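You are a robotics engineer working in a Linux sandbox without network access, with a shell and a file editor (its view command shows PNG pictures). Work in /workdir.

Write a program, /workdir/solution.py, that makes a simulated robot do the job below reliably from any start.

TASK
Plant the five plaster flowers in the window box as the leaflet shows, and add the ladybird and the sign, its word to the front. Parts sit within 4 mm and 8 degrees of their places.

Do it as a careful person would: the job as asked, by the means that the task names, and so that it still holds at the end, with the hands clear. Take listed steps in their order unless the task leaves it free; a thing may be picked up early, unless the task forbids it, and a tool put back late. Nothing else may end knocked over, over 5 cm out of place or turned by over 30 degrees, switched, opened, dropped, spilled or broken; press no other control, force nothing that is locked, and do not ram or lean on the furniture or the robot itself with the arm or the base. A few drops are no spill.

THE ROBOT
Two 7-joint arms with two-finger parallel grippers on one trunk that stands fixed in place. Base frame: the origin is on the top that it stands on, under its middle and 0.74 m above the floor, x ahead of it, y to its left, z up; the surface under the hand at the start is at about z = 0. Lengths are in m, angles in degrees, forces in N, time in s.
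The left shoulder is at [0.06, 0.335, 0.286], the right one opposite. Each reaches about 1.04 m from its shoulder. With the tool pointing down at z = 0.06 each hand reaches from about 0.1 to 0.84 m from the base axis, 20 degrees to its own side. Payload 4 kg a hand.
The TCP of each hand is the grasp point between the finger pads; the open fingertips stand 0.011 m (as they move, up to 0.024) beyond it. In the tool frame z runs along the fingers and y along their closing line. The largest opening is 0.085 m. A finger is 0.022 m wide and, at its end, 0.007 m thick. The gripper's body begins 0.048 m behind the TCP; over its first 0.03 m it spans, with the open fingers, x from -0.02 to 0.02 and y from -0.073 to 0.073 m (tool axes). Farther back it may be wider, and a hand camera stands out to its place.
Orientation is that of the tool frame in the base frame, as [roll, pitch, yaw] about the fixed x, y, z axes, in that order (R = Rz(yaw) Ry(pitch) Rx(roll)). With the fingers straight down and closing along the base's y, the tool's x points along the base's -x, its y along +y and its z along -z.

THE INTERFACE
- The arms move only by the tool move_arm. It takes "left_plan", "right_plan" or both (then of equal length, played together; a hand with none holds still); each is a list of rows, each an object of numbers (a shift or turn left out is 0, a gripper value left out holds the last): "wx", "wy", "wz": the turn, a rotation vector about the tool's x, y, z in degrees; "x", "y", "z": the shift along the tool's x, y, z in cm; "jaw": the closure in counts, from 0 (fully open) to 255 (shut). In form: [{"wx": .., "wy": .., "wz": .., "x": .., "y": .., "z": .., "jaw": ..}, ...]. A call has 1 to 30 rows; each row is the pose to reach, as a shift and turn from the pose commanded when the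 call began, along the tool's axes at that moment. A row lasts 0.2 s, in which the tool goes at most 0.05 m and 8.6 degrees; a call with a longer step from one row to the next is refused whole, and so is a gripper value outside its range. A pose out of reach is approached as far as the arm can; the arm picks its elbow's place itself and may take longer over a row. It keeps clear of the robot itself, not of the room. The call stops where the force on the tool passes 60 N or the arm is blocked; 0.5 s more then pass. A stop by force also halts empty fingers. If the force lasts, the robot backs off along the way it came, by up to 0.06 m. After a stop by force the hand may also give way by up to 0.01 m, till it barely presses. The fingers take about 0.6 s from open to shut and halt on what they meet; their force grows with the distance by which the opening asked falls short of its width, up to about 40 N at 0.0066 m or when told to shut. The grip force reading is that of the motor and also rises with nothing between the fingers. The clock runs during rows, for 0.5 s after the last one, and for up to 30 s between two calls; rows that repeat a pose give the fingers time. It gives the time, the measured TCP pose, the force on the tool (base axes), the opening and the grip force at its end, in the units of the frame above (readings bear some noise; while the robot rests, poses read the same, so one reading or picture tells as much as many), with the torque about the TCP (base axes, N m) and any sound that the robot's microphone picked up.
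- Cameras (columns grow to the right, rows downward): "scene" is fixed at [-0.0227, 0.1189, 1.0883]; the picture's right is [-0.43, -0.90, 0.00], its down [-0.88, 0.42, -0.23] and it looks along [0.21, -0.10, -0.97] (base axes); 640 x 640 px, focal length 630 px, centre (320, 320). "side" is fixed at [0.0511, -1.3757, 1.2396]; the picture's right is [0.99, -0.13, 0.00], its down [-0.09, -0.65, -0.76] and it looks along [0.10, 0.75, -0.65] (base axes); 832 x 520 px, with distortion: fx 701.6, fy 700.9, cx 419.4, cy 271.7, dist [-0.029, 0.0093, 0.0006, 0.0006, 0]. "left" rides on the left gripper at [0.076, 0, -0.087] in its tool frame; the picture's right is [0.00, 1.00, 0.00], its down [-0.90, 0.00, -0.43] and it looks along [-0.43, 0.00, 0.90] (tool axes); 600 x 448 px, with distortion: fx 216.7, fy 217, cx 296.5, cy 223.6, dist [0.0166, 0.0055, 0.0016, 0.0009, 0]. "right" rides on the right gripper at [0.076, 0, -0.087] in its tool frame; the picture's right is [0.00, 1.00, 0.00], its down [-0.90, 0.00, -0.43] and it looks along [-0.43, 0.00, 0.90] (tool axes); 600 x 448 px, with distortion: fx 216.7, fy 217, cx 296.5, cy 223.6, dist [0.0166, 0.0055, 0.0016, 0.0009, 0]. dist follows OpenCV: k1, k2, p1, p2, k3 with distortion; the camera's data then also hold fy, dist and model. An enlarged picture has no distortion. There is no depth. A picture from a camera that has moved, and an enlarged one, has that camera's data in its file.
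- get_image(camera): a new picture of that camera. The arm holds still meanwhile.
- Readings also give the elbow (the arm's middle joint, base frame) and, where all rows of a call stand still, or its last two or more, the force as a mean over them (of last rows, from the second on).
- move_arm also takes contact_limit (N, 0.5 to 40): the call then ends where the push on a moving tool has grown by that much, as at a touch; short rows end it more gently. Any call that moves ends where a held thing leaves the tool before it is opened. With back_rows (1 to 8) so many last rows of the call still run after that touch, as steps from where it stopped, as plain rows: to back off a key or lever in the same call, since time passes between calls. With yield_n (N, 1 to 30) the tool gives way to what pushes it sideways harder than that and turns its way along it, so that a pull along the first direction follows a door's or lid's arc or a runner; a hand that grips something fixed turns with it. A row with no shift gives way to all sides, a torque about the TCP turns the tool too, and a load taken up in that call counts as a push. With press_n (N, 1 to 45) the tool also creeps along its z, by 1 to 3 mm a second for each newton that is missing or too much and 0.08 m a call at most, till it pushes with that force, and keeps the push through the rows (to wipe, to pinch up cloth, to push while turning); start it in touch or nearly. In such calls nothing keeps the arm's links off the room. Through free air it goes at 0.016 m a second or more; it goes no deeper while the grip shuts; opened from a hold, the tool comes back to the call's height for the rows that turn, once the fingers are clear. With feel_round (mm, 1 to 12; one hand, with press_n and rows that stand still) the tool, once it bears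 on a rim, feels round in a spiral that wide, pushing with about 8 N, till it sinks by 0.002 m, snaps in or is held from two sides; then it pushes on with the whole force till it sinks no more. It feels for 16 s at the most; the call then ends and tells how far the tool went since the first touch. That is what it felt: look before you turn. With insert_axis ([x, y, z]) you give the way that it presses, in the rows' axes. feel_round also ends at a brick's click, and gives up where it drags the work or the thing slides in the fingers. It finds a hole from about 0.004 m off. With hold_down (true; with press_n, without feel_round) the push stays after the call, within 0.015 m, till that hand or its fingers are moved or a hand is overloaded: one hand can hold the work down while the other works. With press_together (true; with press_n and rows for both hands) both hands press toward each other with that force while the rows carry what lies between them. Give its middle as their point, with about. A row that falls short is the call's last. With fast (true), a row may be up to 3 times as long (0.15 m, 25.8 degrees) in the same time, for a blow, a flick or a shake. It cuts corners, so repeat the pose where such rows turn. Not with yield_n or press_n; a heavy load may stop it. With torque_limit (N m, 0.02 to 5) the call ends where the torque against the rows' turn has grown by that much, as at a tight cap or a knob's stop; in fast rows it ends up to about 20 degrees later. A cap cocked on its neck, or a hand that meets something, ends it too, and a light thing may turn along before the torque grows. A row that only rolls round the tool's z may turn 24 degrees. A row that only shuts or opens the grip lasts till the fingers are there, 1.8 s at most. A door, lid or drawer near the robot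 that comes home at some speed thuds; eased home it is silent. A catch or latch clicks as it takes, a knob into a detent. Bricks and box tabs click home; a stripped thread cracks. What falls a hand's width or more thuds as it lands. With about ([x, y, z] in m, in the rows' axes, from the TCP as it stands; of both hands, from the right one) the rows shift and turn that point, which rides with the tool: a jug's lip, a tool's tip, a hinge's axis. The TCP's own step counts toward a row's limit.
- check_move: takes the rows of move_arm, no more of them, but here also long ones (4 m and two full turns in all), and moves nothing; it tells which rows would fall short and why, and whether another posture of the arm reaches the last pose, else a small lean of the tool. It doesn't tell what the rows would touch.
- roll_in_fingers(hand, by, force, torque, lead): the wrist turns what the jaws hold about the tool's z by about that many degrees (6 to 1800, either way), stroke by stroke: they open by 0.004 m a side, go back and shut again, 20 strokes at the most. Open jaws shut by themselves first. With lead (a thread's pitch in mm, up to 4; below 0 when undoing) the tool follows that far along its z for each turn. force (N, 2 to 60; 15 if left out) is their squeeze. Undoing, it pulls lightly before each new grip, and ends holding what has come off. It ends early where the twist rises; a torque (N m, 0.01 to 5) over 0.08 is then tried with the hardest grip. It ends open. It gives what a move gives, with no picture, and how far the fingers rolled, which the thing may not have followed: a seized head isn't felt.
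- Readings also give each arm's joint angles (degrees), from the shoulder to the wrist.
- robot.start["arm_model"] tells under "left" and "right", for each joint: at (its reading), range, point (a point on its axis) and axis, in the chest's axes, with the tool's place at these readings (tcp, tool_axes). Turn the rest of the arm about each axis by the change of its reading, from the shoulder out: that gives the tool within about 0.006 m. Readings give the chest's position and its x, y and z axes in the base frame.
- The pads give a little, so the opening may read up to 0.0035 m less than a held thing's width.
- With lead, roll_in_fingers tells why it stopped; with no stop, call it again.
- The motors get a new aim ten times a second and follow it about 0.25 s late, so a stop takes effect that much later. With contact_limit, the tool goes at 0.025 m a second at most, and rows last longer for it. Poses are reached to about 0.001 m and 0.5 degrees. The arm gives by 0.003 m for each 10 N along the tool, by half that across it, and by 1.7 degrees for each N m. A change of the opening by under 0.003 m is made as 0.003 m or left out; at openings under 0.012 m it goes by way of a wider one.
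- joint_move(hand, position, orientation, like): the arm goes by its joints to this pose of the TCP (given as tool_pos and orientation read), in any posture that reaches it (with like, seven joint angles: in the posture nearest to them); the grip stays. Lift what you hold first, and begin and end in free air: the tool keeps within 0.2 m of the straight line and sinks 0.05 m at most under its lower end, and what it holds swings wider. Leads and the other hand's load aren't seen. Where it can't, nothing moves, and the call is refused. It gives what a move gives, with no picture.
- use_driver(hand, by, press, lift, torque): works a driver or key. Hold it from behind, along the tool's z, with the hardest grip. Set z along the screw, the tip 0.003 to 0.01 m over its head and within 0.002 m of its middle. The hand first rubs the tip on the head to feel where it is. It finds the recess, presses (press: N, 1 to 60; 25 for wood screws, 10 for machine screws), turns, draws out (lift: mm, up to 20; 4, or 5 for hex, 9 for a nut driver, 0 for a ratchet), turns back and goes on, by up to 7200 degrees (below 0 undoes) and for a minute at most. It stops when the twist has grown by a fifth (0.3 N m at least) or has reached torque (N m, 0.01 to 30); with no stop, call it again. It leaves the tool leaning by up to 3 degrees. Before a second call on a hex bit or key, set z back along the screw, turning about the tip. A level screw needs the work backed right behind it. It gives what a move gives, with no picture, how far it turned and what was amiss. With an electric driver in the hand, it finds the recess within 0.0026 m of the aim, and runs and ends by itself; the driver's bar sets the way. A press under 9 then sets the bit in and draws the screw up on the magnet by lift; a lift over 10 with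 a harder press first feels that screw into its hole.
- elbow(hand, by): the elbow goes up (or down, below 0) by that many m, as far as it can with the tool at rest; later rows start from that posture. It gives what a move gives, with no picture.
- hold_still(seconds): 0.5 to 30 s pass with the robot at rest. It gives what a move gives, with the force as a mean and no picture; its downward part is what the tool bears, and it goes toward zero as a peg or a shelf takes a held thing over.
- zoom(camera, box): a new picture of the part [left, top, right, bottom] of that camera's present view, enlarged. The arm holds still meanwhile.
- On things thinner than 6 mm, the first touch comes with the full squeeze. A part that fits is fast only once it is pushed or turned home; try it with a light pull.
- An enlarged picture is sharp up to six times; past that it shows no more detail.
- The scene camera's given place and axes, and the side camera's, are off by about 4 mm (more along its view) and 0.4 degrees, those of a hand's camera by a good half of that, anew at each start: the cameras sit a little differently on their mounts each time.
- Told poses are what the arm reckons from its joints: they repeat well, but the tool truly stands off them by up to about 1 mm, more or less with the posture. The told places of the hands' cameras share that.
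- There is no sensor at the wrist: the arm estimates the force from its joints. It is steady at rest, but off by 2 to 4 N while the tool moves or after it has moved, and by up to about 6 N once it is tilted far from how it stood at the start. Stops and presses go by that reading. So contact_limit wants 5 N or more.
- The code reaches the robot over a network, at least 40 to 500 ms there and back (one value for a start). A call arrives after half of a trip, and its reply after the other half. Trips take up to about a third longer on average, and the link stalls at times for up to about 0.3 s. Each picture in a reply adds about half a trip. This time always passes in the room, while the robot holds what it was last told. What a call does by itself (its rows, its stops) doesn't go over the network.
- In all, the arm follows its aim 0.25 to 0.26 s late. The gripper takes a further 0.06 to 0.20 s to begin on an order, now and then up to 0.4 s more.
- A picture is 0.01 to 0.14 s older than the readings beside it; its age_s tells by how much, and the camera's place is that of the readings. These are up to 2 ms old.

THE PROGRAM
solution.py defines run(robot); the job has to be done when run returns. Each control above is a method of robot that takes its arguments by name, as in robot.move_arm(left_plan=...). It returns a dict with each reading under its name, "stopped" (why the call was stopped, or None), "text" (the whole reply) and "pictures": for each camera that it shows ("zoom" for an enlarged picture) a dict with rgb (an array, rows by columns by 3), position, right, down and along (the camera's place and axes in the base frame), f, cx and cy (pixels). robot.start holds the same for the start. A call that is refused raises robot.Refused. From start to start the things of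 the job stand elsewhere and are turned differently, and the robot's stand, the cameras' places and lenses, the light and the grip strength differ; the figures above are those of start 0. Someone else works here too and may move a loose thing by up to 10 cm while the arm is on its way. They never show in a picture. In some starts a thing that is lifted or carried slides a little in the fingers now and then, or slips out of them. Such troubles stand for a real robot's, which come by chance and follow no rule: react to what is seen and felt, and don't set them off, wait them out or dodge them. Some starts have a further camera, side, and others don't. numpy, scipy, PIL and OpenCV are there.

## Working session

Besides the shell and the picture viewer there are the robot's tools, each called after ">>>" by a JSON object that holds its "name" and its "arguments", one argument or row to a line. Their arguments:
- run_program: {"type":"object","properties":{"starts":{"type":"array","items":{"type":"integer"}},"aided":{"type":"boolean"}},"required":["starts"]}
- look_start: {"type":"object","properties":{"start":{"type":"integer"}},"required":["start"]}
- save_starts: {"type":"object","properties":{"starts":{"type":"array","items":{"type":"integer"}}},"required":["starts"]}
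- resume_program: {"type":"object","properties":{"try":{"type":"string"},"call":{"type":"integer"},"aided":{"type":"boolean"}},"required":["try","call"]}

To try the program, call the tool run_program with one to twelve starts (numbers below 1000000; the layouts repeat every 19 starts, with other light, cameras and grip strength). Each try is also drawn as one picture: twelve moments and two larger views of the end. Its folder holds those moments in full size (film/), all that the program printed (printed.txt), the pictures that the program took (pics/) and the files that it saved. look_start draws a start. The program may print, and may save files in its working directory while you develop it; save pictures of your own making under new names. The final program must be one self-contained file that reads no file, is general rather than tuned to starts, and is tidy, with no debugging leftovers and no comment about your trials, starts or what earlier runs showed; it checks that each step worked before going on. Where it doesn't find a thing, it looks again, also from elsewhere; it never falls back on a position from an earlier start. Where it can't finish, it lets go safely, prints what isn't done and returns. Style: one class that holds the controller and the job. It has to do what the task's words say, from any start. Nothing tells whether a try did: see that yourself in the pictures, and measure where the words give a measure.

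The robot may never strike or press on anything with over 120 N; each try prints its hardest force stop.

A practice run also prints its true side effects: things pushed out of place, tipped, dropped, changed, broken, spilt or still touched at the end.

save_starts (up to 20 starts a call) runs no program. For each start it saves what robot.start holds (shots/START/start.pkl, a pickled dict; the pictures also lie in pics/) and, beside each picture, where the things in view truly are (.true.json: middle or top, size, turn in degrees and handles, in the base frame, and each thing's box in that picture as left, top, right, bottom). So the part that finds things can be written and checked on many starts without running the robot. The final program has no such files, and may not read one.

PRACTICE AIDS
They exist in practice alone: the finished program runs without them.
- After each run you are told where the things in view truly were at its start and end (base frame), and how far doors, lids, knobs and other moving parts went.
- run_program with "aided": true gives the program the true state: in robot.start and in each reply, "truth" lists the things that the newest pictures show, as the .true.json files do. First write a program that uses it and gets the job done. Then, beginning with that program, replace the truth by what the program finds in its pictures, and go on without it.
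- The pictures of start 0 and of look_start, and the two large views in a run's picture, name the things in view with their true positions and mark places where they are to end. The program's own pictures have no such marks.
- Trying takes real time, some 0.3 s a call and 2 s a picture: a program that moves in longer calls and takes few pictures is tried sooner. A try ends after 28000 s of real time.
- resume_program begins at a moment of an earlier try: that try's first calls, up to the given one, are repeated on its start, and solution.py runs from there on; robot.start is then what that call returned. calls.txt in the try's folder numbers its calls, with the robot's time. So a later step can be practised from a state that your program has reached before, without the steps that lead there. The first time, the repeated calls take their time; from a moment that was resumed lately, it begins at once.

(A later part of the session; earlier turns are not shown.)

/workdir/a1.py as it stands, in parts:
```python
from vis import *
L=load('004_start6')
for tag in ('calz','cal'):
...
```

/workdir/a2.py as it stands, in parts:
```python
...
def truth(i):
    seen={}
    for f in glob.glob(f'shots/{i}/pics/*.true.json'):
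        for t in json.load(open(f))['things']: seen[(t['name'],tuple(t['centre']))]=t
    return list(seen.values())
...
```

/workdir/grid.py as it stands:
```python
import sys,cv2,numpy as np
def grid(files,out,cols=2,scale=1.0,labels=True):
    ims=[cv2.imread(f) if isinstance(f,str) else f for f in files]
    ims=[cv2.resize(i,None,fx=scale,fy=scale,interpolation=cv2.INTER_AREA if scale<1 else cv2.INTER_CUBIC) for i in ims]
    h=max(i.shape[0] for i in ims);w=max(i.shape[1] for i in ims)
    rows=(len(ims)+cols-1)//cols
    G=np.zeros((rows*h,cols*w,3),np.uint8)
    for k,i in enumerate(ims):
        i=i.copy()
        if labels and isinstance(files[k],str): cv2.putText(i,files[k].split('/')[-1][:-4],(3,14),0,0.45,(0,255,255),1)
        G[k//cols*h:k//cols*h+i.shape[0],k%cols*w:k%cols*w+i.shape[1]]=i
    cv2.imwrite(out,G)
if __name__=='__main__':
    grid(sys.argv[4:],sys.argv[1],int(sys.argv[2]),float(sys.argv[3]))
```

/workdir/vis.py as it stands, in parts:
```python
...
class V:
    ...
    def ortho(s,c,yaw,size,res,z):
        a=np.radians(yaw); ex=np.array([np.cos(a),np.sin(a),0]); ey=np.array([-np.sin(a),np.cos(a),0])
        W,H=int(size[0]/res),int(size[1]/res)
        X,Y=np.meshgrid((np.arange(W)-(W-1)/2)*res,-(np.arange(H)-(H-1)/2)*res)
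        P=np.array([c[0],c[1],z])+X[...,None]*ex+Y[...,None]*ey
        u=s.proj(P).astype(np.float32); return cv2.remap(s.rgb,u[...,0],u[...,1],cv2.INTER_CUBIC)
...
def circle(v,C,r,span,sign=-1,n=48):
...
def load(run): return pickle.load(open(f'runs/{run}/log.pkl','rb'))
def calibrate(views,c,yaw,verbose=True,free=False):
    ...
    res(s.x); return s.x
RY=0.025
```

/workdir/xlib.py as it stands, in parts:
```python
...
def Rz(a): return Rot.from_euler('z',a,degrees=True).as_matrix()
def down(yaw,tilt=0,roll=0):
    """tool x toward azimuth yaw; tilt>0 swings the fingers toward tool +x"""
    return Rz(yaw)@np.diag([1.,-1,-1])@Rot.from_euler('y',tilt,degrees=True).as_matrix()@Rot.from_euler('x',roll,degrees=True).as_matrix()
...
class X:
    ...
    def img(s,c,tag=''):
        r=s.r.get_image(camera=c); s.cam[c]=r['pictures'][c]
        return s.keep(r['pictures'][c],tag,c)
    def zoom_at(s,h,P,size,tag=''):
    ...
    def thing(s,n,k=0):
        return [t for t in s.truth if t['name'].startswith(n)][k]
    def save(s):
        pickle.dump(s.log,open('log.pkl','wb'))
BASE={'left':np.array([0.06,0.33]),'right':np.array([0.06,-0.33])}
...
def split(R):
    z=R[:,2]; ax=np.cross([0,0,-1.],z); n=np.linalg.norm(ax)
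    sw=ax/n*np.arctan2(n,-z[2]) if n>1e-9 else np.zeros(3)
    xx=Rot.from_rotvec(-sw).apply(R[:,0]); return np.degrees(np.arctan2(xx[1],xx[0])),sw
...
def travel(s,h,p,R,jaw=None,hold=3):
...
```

View /workdir/v/a.png

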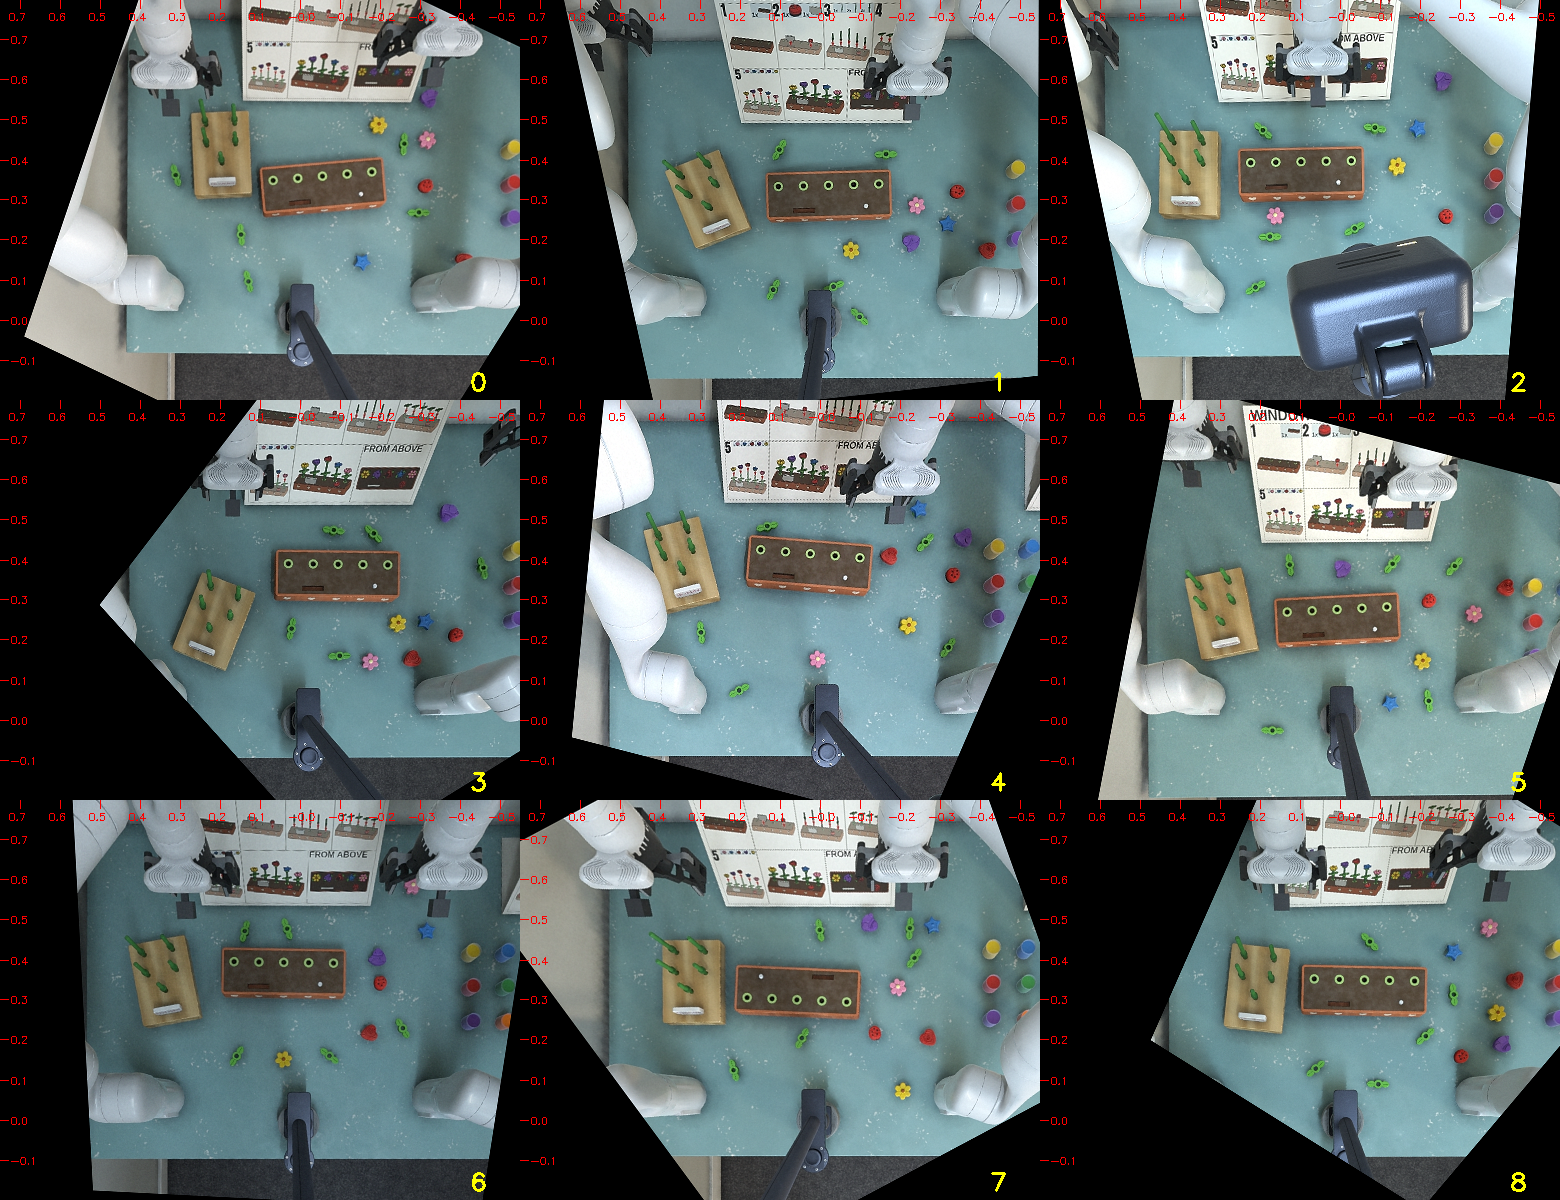

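View /workdir/v/b.png

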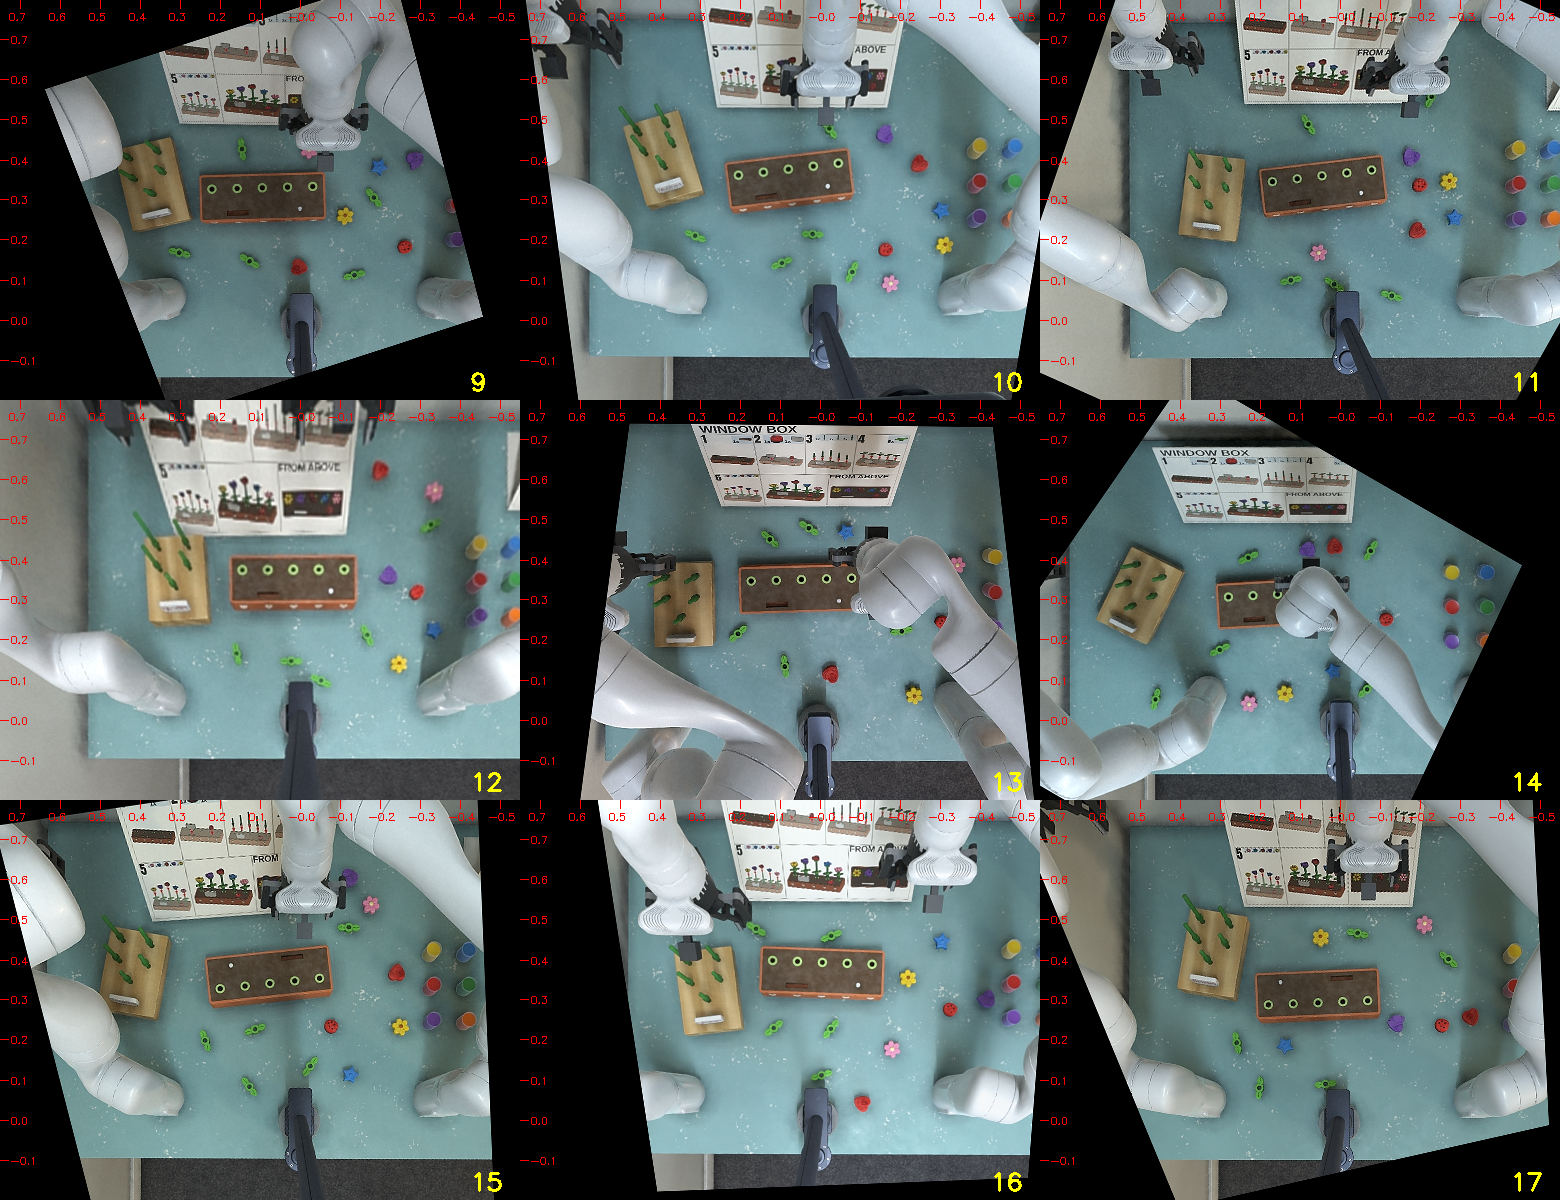

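```bash
cd /workdir; cat > a3.py <<'E'
from vis import *
import vis
from a2 import truth
from grid import grid
vis.RY=0.022
L=load('004_start6')
vs=[V(l['pic']) for l in L if l['tag']=='calz']
x=calibrate(vs,[0.365,0.036],-91,free=True,verbose=False); print(x)
T={t['name'].split()[0]:t for t in truth(6)}
def mask(rgb,n):
    hsv=cv2.cvtColor(cv2.GaussianBlur(rgb,(0,0),1),cv2.COLOR_RGB2HSV).astype(int); h=hsv[...,0]*2; s=hsv[...,1]
    m={'yellow':(h<75)&(s>120),'purple':(h>235)&(h<300)&(s>80),'red':((h<20)|(h>330))&(s>100),'blue':(h>203)&(h<235)&(s>140)}[n]
    from scipy.ndimage import binary_fill_holes
    return binary_fill_holes(m).astype(np.float32)
ims=[]
for n in ('yellow','purple','red','blue'):
    t=T[n]; vv=[V(l['pic'],x[:6]) for l in L if l['tag']==n]; ms=[mask(v.rgb,n) for v in vv]
    ims.append(vv[0].ortho(t['centre'],t['yaw'],(0.06,0.06),0.0002,0.018)[...,::-1].copy())
    cv2.line(ims[-1],(150,140),(150,160),(255,255,255));cv2.line(ims[-1],(140,150),(160,150),(255,255,255))
    for z in (0.010,0.013,0.017,0.021):
        acc=[]
        for v,m in zip(vv,ms):
            r=v.rgb; v.rgb=m; acc.append(v.ortho(t['centre'],t['yaw'],(0.06,0.06),0.0002,z)); v.rgb=r
        ims.append(np.repeat((np.clip(np.mean(acc,0),0,1)**2*255).astype(np.uint8)[...,None],3,2))
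grid(ims,'v/a.png',5)
E
python3 a3.py
```

```text
[-0.002   0.0018 -0.0019  0.0015  0.003   0.002   0.365   0.0363 -1.5852  0.039   0.0601]
```

View /workdir/v/a.png

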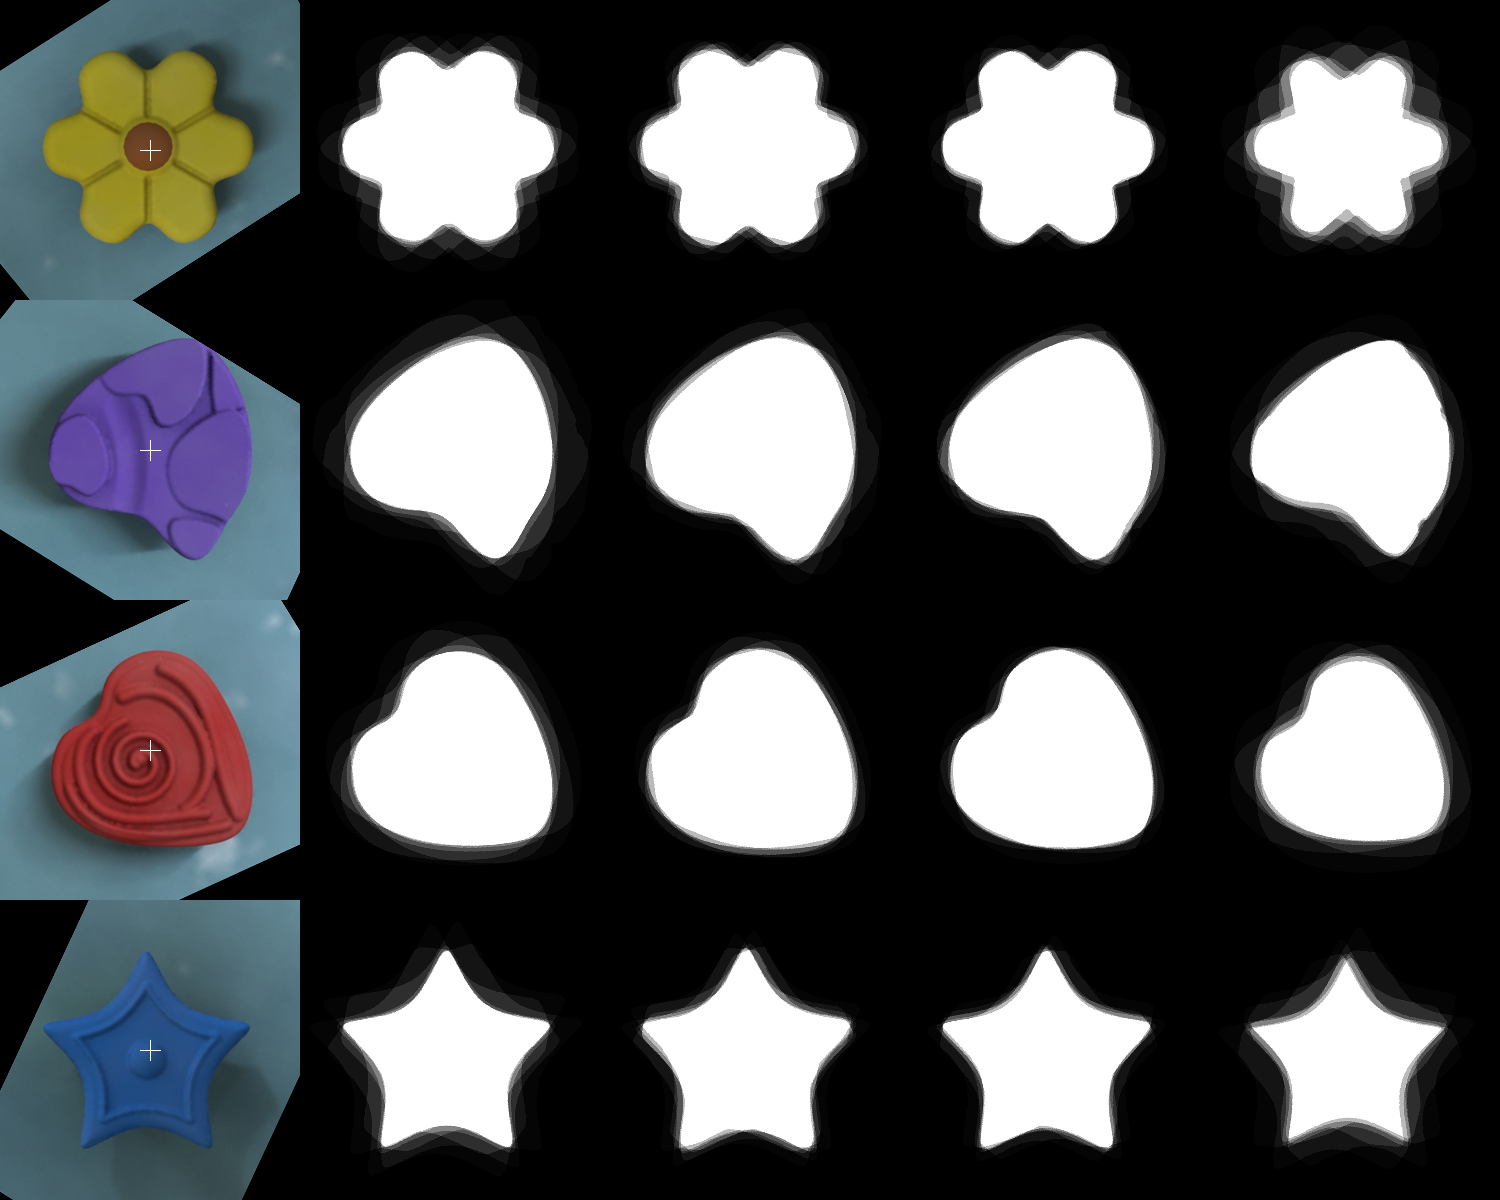

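```bash
cd /workdir; cat > e3.py <<'E'
def J(w): return float(np.clip((0.0852-w)/0.000334,0,255))
def run(robot):
    x=X(robot); t0=time.time()
    pl=x.thing('plaster'); C=np.array(pl['centre']); C[2]=0.040
    x.travel('left',[0.35,0.50,0.30],down(60))
    def cal(h):
        az=np.degrees(np.arctan2(*(C[:2]-BASE[h])[::-1]))
        for yaw,z,tilt in ((180,0.16,0),(90,0.16,0),(0,0.10,0),(0,0.22,15),(-90,0.16,0)):
            if h=='left': yaw=-yaw
            R=down(yaw,tilt); p=C-R[:,0]*0.045; p[2]=z
            x.travel(h,p,R); x.zoom_at(h,C,0.3,'cal'+h)
    h='right'; cal(h)
    R=down(0); p=C+[0.022-0.05,0,0.03]; x.travel(h,p,R); x.zoom_at(h,C+[0.022,0,0],0.03,'socket')
    x.zoom_at(h,C+[-0.033,0.06,0],0.06,'slot'); x.zoom_at(h,C+[-0.028,-0.09,0],0.03,'peg')
    x.travel(h,[0.42,0.05,0.2],down(180,-30)); x.img(h,'leaflet'); x.zoom_at(h,[0.55,0.05,0.06],0.16,'leaflet')
    x.travel(h,[0.3,-0.1,0.2],down(90))
    LB=np.array([0.257,-0.111,0.008])
    for n,P in (('lady',LB),('leaf',np.array([0.421,-0.077,0.007]))):
        az=np.degrees(np.arctan2(*(P[:2]-BASE[h])[::-1]))
        for rel,off in ((-120,0.076),(-120,-0.02),(-50,-0.02),(0,0.076),(20,-0.02),(90,-0.02),(160,-0.02)):
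            R=down(az+rel); p=P-R[:,0]*off; p[2]=0.085
            r=np.linalg.norm(p[:2]-BASE[h])
            if r<0.24: p[2]=max(0.085,0.286+np.sqrt(0.252**2-r*r)-0.3095)
            x.travel(h,p,R); x.zoom_at(h,P,0.065 if n=='leaf' else 0.05,n)
    x.travel(h,[0.36,-0.25,0.25],down(0))
    x.travel(h,[0.36,-0.25,0.25],down(-90,-60))
    h='left'; x.travel(h,[0.33,0.3,0.25],down(-150)); cal(h)
    Ls=x.thing('long'); a=Ls['yaw']; RK=np.array(Ls['centre']); RK[2]=0.03; RK=RK+Rz(a)@[0.035,-0.07,0]
    SG=RK+Rz(a)@[0,-0.075,0.02]
    x.travel(h,[0.33,0.3,0.25],down(60))
    for yaw in (a+180,a+90,a,a-90+30):
        R=down(yaw); p=RK-R[:,0]*0.0; p[2]=0.22
        x.travel(h,p,R); x.zoom_at(h,RK+[0,0,0.03],0.26,'rack'); x.zoom_at(h,SG,0.08,'sign')
    x.travel(h,[0.33,0.3,0.25],down(0))
    x.travel('right',[0.33,-0.02,0.22],down(-90,-90))
    x.img('right','wide');x.img('side','side')
    x.save(); print(time.time()-t0)
E
cat xlib.py e3.py > solution.py
```

```text
(no output)
```

>>> {"name": "run_program", "arguments": {
  "starts": [14],
  "aided": true
}}

```text
start 14: the program ran to its end; ended at 147 s after 83 calls; force stops 0; side effects: none; picture: runs/005_start14/film.png
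truly, at the start (base frame, m): plaster planter middle [0.294, 0.152, 0.023], turned -87.0 degrees; short stem middle [0.289, 0.505, 0.052], turned -116.0 degrees; leaf pair middle [0.051, 0.459, 0.007], turned 165.0 degrees; yellow daisy head middle [0.066, 0.136, 0.011], turned -48.0 degrees; medium stem middle [0.359, 0.431, 0.065], turned -116.0 degrees; leaf pair middle [0.076, -0.068, 0.007], turned 132.0 degrees; purple bud head middle [0.421, 0.081, 0.012], turned -83.0 degrees; long stem middle [0.39, 0.494, 0.078], turned -116.0 degrees; leaf pair middle [0.174, 0.299, 0.007], turned -63.0 degrees; red rose head middle [0.429, 0.014, 0.012], turned 44.0 degrees; medium stem middle [0.345, 0.516, 0.065], turned -116.0 degrees; leaf pair middle [0.404, 0.228, 0.007], turned -65.0 degrees; blue star flower head middle [0.123, 0.015, 0.011], turned -146.0 degrees; short stem middle [0.314, 0.453, 0.052], turned -116.0 degrees; leaf pair middle [0.421, -0.077, 0.007], turned 150.0 degrees; pink daisy head middle [0.042, 0.226, 0.011], turned 140.0 degrees
truly, at the end (base frame, m): plaster planter middle [0.294, 0.152, 0.023], turned -87.0 degrees; short stem middle [0.289, 0.505, 0.052], turned -116.0 degrees; leaf pair middle [0.051, 0.459, 0.007], turned 165.0 degrees; yellow daisy head middle [0.066, 0.136, 0.011], turned -48.0 degrees; medium stem middle [0.359, 0.431, 0.065], turned -116.0 degrees; leaf pair middle [0.076, -0.068, 0.007], turned 132.0 degrees; purple bud head middle [0.421, 0.081, 0.012], turned -83.0 degrees; long stem middle [0.39, 0.494, 0.078], turned -116.0 degrees; leaf pair middle [0.174, 0.299, 0.007], turned -63.0 degrees; red rose head middle [0.429, 0.014, 0.012], turned 44.0 degrees; medium stem middle [0.345, 0.516, 0.065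], turned -116.0 degrees; leaf pair middle [0.404, 0.228, 0.007], turned -65.0 degrees; blue star flower head middle [0.123, 0.015, 0.011], turned -146.0 degrees; short stem middle [0.314, 0.453, 0.052], turned -116.0 degrees; leaf pair middle [0.421, -0.077, 0.007], turned 150.0 degrees; pink daisy head middle [0.042, 0.226, 0.011], turned 140.0 degrees
0.1003] [180.0, 0.2, -0.1] q [40.9, 16.3, -2.3, 136.7, 1.1, 27.2, -44.0] e [0.1528, 0.2569, 0.6899] F [-0.7, 0.2, 0.9] w 0.0853 0.0 []
zoom calleft [68, 0, 526, 399] 1.14 times; 
tr left t 111.7 [0.2506, 0.1518, 0.2201] [-180.0, -15.1, 0.2] q [52.7, -5.9, -4.7, 131.9, 16.8, 47.0, -68.5] e [0.0381, 0.3679, 0.704] F [-0.5, 1.4, 0.2] w 0.0853 0.1 []
zoom calleft [179, 72, 413, 306] 1.92 times; 
tr left t 115.8 [0.293, 0.1066, 0.1599] [-180.0, 0.2, 90.1] q [47.0, 14.0, 4.3, 121.7, -1.7, 44.2, -131.7] e [0.133, 0.2592, 0.694] F [-1.7, -0.5, 0.6] w 0.0853 0.1 []
zoom calleft [127, 0, 468, 326] 1.39 times; 
tr left t 118.2 [0.3309, 0.3003, 0.2504] [-179.8, 0.0, 59.8] q [22.3, -1.1, 16.0, 118.9, 0.4, 62.4, -66.2] e [0.056, 0.338, 0.7071] F [-1.0, -1.2, 0.4] w 0.0853 0.1 []
tr left t 120.5 [0.3119, 0.493, 0.2198] [179.9, -0.1, 64.0] q [-0.2, 5.3, 36.0, 119.6, -3.7, 56.1, -25.8] e [0.1019, 0.337, 0.704] F [-0.9, -0.2, 0.7] w 0.0853 0.1 []
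zoom rack [184, 80, 407, 303] 2.02 times; 
zoom sign [200, 154, 269, 223] 6.49 times; 
tr left t 124.3 [0.312, 0.4931, 0.2201] [-180.0, 0.0, -26.1] q [-8.0, 5.1, 27.5, 119.3, -2.9, 56.2, 63.1] e [0.0991, 0.3421, 0.7051] F [-0.2, -0.2, -1.1] w 0.0853 0.1 []
zoom rack [185, 80, 407, 303] 2.02 times; 
zoom sign [267, 213, 325, 271] 7.73 times; 
tr left t 128.1 [0.3114, 0.4934, 0.2198] [-179.7, -0.1, -115.8] q [-15.4, 5.0, 19.8, 119.2, -2.4, 56.1, 152.2] e [0.0961, 0.346, 0.7049] F [-1.5, -0.4, 0.3] w 0.0853 0.1 []
zoom rack [185, 80, 408, 303] 2.02 times; 
zoom sign [323, 155, 392, 224] 6.49 times; 
tr left t 133.1 [0.3117, 0.4931, 0.2202] [179.9, -0.1, 50.0] q [0.5, 5.2, 37.0, 119.6, -3.9, 56.2, -11.5] e [0.1022, 0.3359, 0.7049] F [-0.9, 0.5, 1.2] w 0.0853 0.1 []
tr left t 137.6 [0.3117, 0.4932, 0.2198] [179.8, 0.0, -176.1] q [10.8, 5.8, 48.2, 119.9, -5.0, 56.3, -143.8] e [0.1079, 0.329, 0.7038] F [-1.3, 0.3, 1.0] w 0.0853 0.0 []
zoom rack [184, 80, 407, 303] 2.02 times; 
zoom sign [290, 91, 370, 171] 5.62 times; 
tr left t 142.7 [0.3282, 0.3236, 0.2463] [-179.8, 0.3, 22.8] q [26.5, -1.6, 25.0, 120.1, 0.8, 61.7, -24.7] e [0.0551, 0.3388, 0.7071] F [-1.1, 0.0, -0.4] w 0.0853 0.0 []
tr left t 144.5 [0.3306, 0.2999, 0.2509] [-179.8, 0.2, 0.3] q [29.0, -1.4, 22.3, 119.0, 0.8, 62.5, -7.3] e [0.0559, 0.3392, 0.707] F [-0.7, 1.6, -0.5] w 0.0853 0.0 []
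tr right t 146.8 [0.329, -0.0203, 0.2192] [142.0, 89.7, -128.0] q [9.9, 55.8, 13.1, 139.3, -89.8, 100.9, 14.0] e [0.4049, -0.275, 0.5209] F [1.8, -2.0, 1.2] w 0.0853 0.0 []
198.41257047653198
```

```bash
cd /workdir; grep -v '\[\]$' runs/005_start14/printed.txt | grep -v ^zoom; cat > show.py <<'E'
import sys,pickle
from grid import grid
L=pickle.load(open(f'runs/{sys.argv[1]}/log.pkl','rb'))
tags=sys.argv[5:]
grid([l['pic']['rgb'][...,::-1] for l in L if any(l['tag'].startswith(t) for t in tags)],sys.argv[2],int(sys.argv[3]),float(sys.argv[4]))
E
python3 show.py 005_start14 v/a.png 3 0.85 socket slot peg leaflet wide side; python3 show.py 005_start14 v/b.png 4 0.65 rack sign lady; tail -1 runs/005_start14/calls.txt
```

```text
198.41257047653198
83 147.0 s get_image
```

View /workdir/v/a.png

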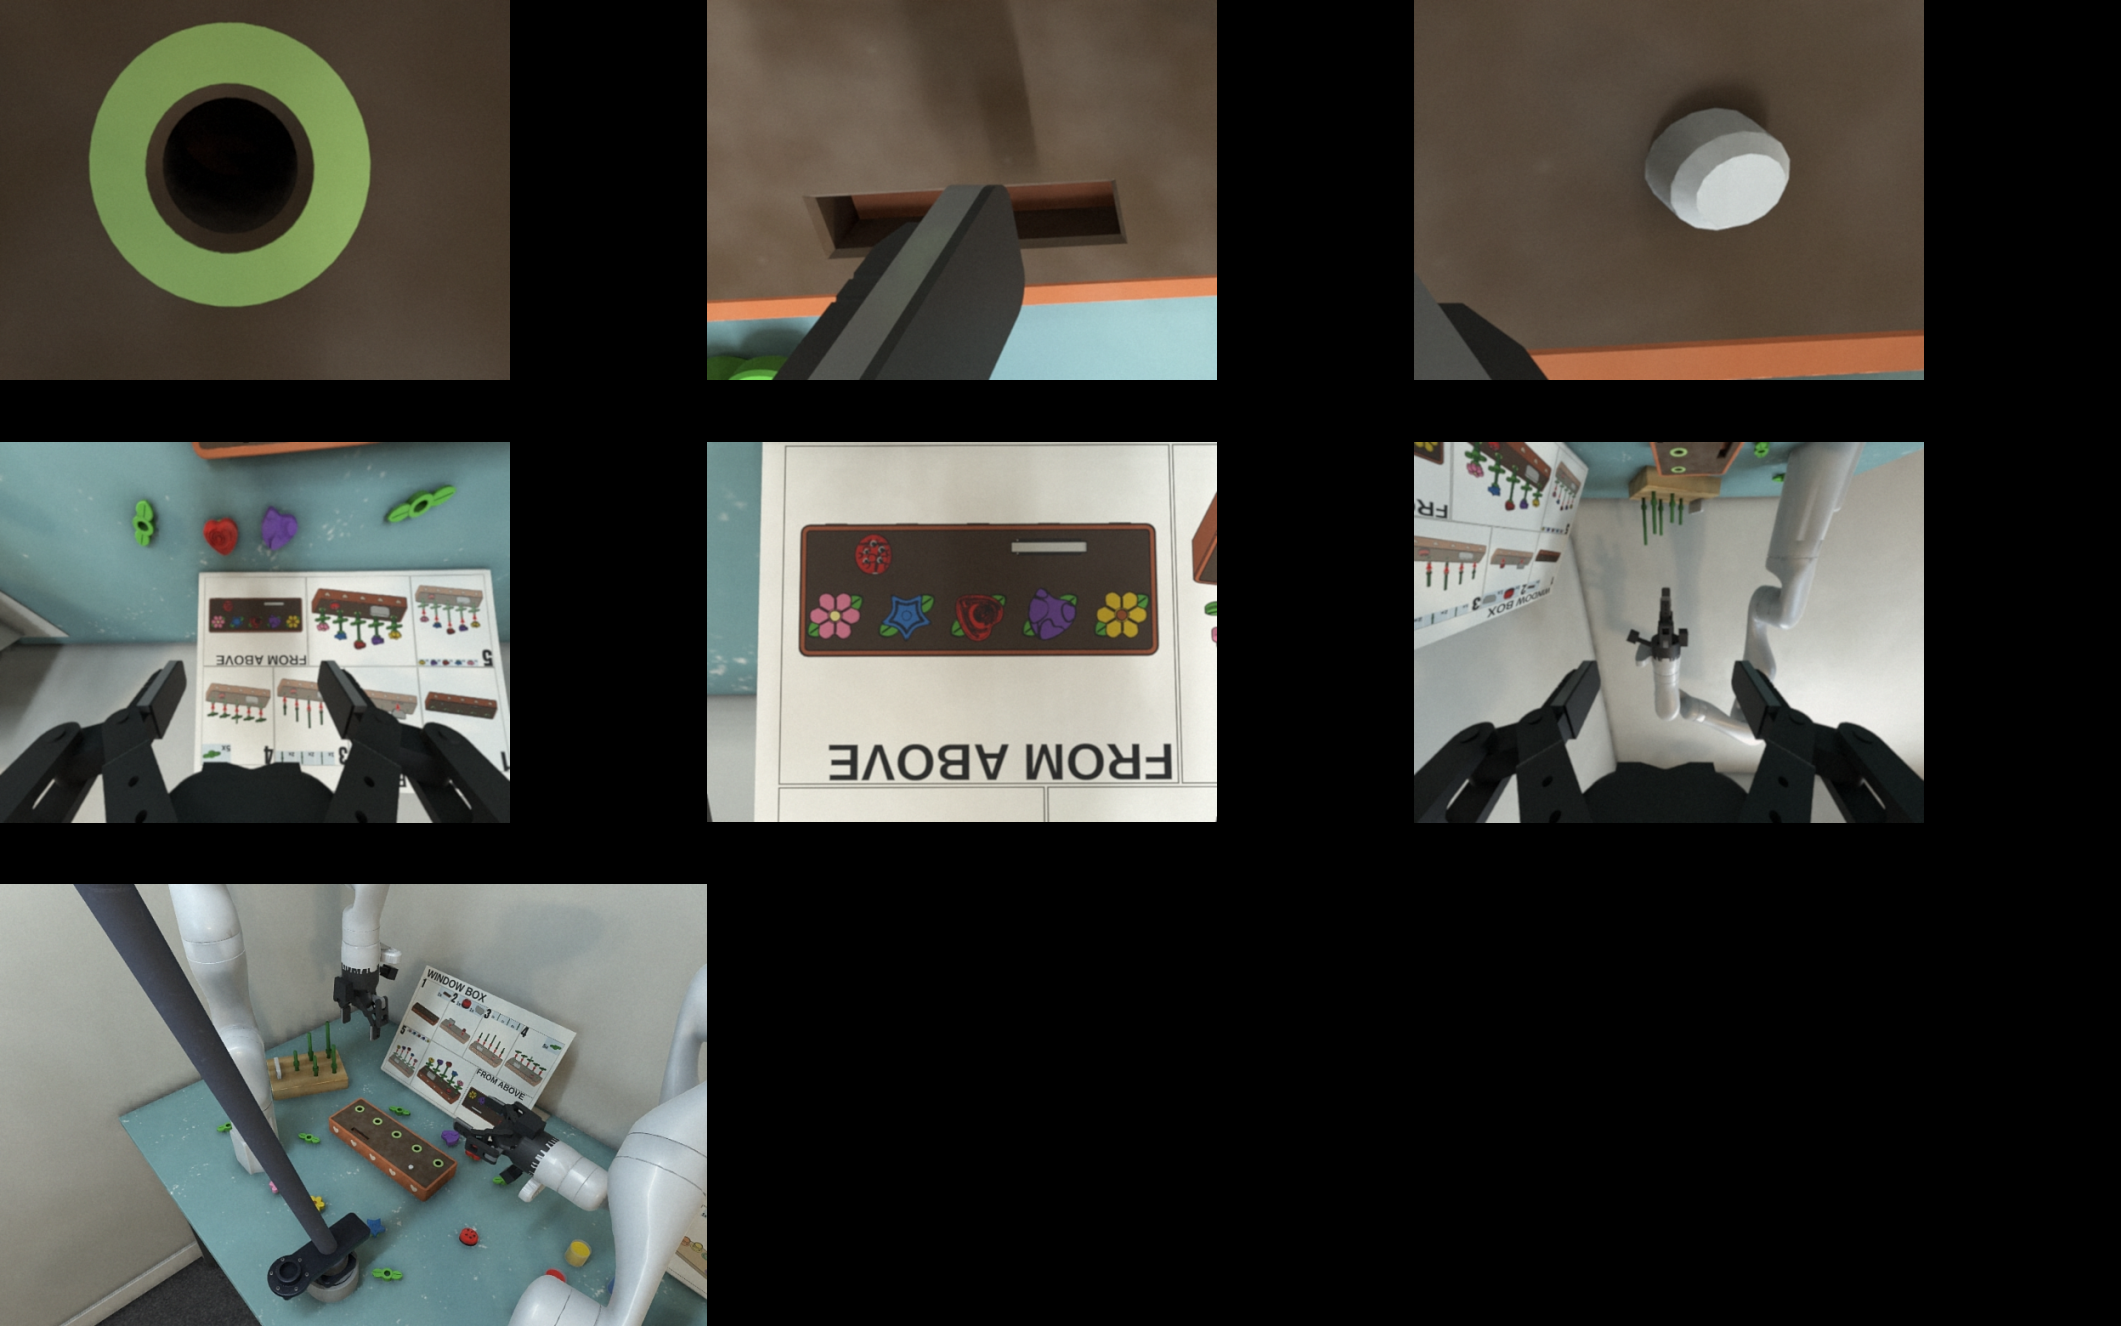

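View /workdir/v/b.png

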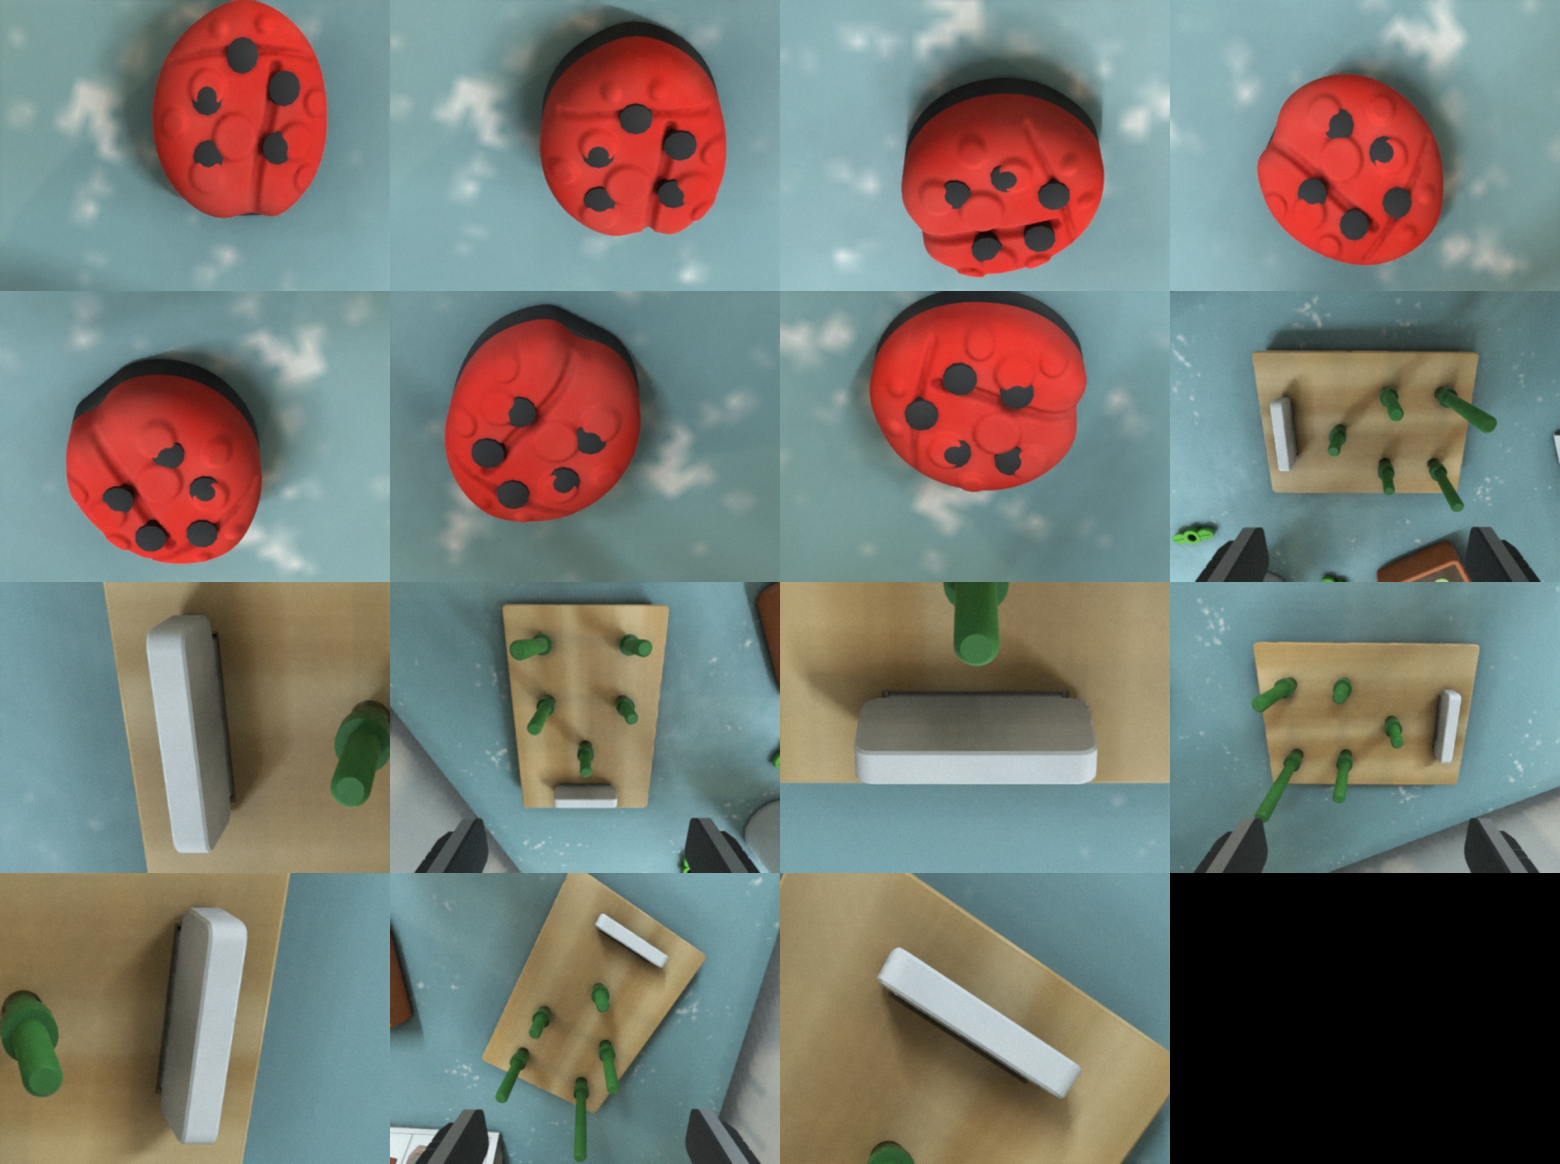

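```bash
cd /workdir; sed -i 's/^RY=0.025/RY=0.022/; s/0\.046/0.040/g; s/0\.058/0.060/g' vis.py; cat > a4.py <<'E'
from vis import *
from grid import grid
L=load('005_start14')
cal={}
for h in ('left','right'):
    vs=[V(l['pic']) for l in L if l['tag']=='cal'+h]
    x=calibrate(vs,[0.294,0.152],-87,free=True,verbose=False); print(h,x[:3]*1e3,np.degrees(x[3:6]),x[6:8],np.degrees(x[8]),x[9:]); cal[h]=x
pickle.dump(cal,open('cal14.pkl','wb'))
g=lambda t:[V(l['pic'],cal[l['hand']][:6]) for l in L if l['tag']==t]
im=g('leaflet')[1].rgb
# plan view corners
src=np.float32([[112,97],[530,95],[531,251],[109,252]]); dst=np.float32([[1500,560],[0,560],[0,0],[1500,0]])+25
cv2.imwrite('v/a.png',cv2.warpPerspective(im,cv2.getPerspectiveTransform(src,dst),(1550,610),flags=cv2.INTER_CUBIC)[...,::-1])
Ls=np.array([0.39,0.494,0]); a=np.radians(-116); R=np.array([[np.cos(a),-np.sin(a),0],[np.sin(a),np.cos(a),0],[0,0,1]])
RK=Ls+R@[0.035,-0.07,0]
ims=[]
for z in (0.03,0.036): ims+=[v.ortho(RK,-116,(0.16,0.24),0.0005,z)[...,::-1] for v in g('rack')]
grid(ims,'v/b.png',4)
x=cal['right']; v=g('socket')[0]; a=x[8]; C=np.array([x[6]-np.sin(a)*0.022,x[7]+np.cos(a)*0.022,x[9]])
print(circle(v,C,0.0113,0.002),circle(v,C,0.0067,0.001,1),circle(v,C-[0,0,0.0012],0.0055,0.0008,1))
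ims=[v.ortho([0.257,-0.111],0,(0.06,0.06),0.0002,0.012)[...,::-1] for v in g('lady')]
grid(ims,'v/c.png',4)
E
python3 a4.py
```

```text
left [-0.6295 -0.6773 -0.7644] [0.2637 0.081  0.2436] [0.2926 0.1522] -86.9220525272506 [0.0424 0.06  ]
right [0.2632 0.4975 3.9909] [-0.0067  0.0249 -0.2319] [0.2937 0.1533] -86.40507267095025 [0.0384 0.0601]
(array([0.3159, 0.1545, 0.0384]), np.float64(0.01107778045683054), np.float64(6.867363108075817e-06)) (array([0.3158, 0.1545, 0.0384]), np.float64(0.006609103059899177), np.float64(3.829421190628253e-05)) (array([0.3156, 0.1545, 0.0372]), np.float64(0.0066147644608159665), np.float64(4.467283796438152e-05))
```

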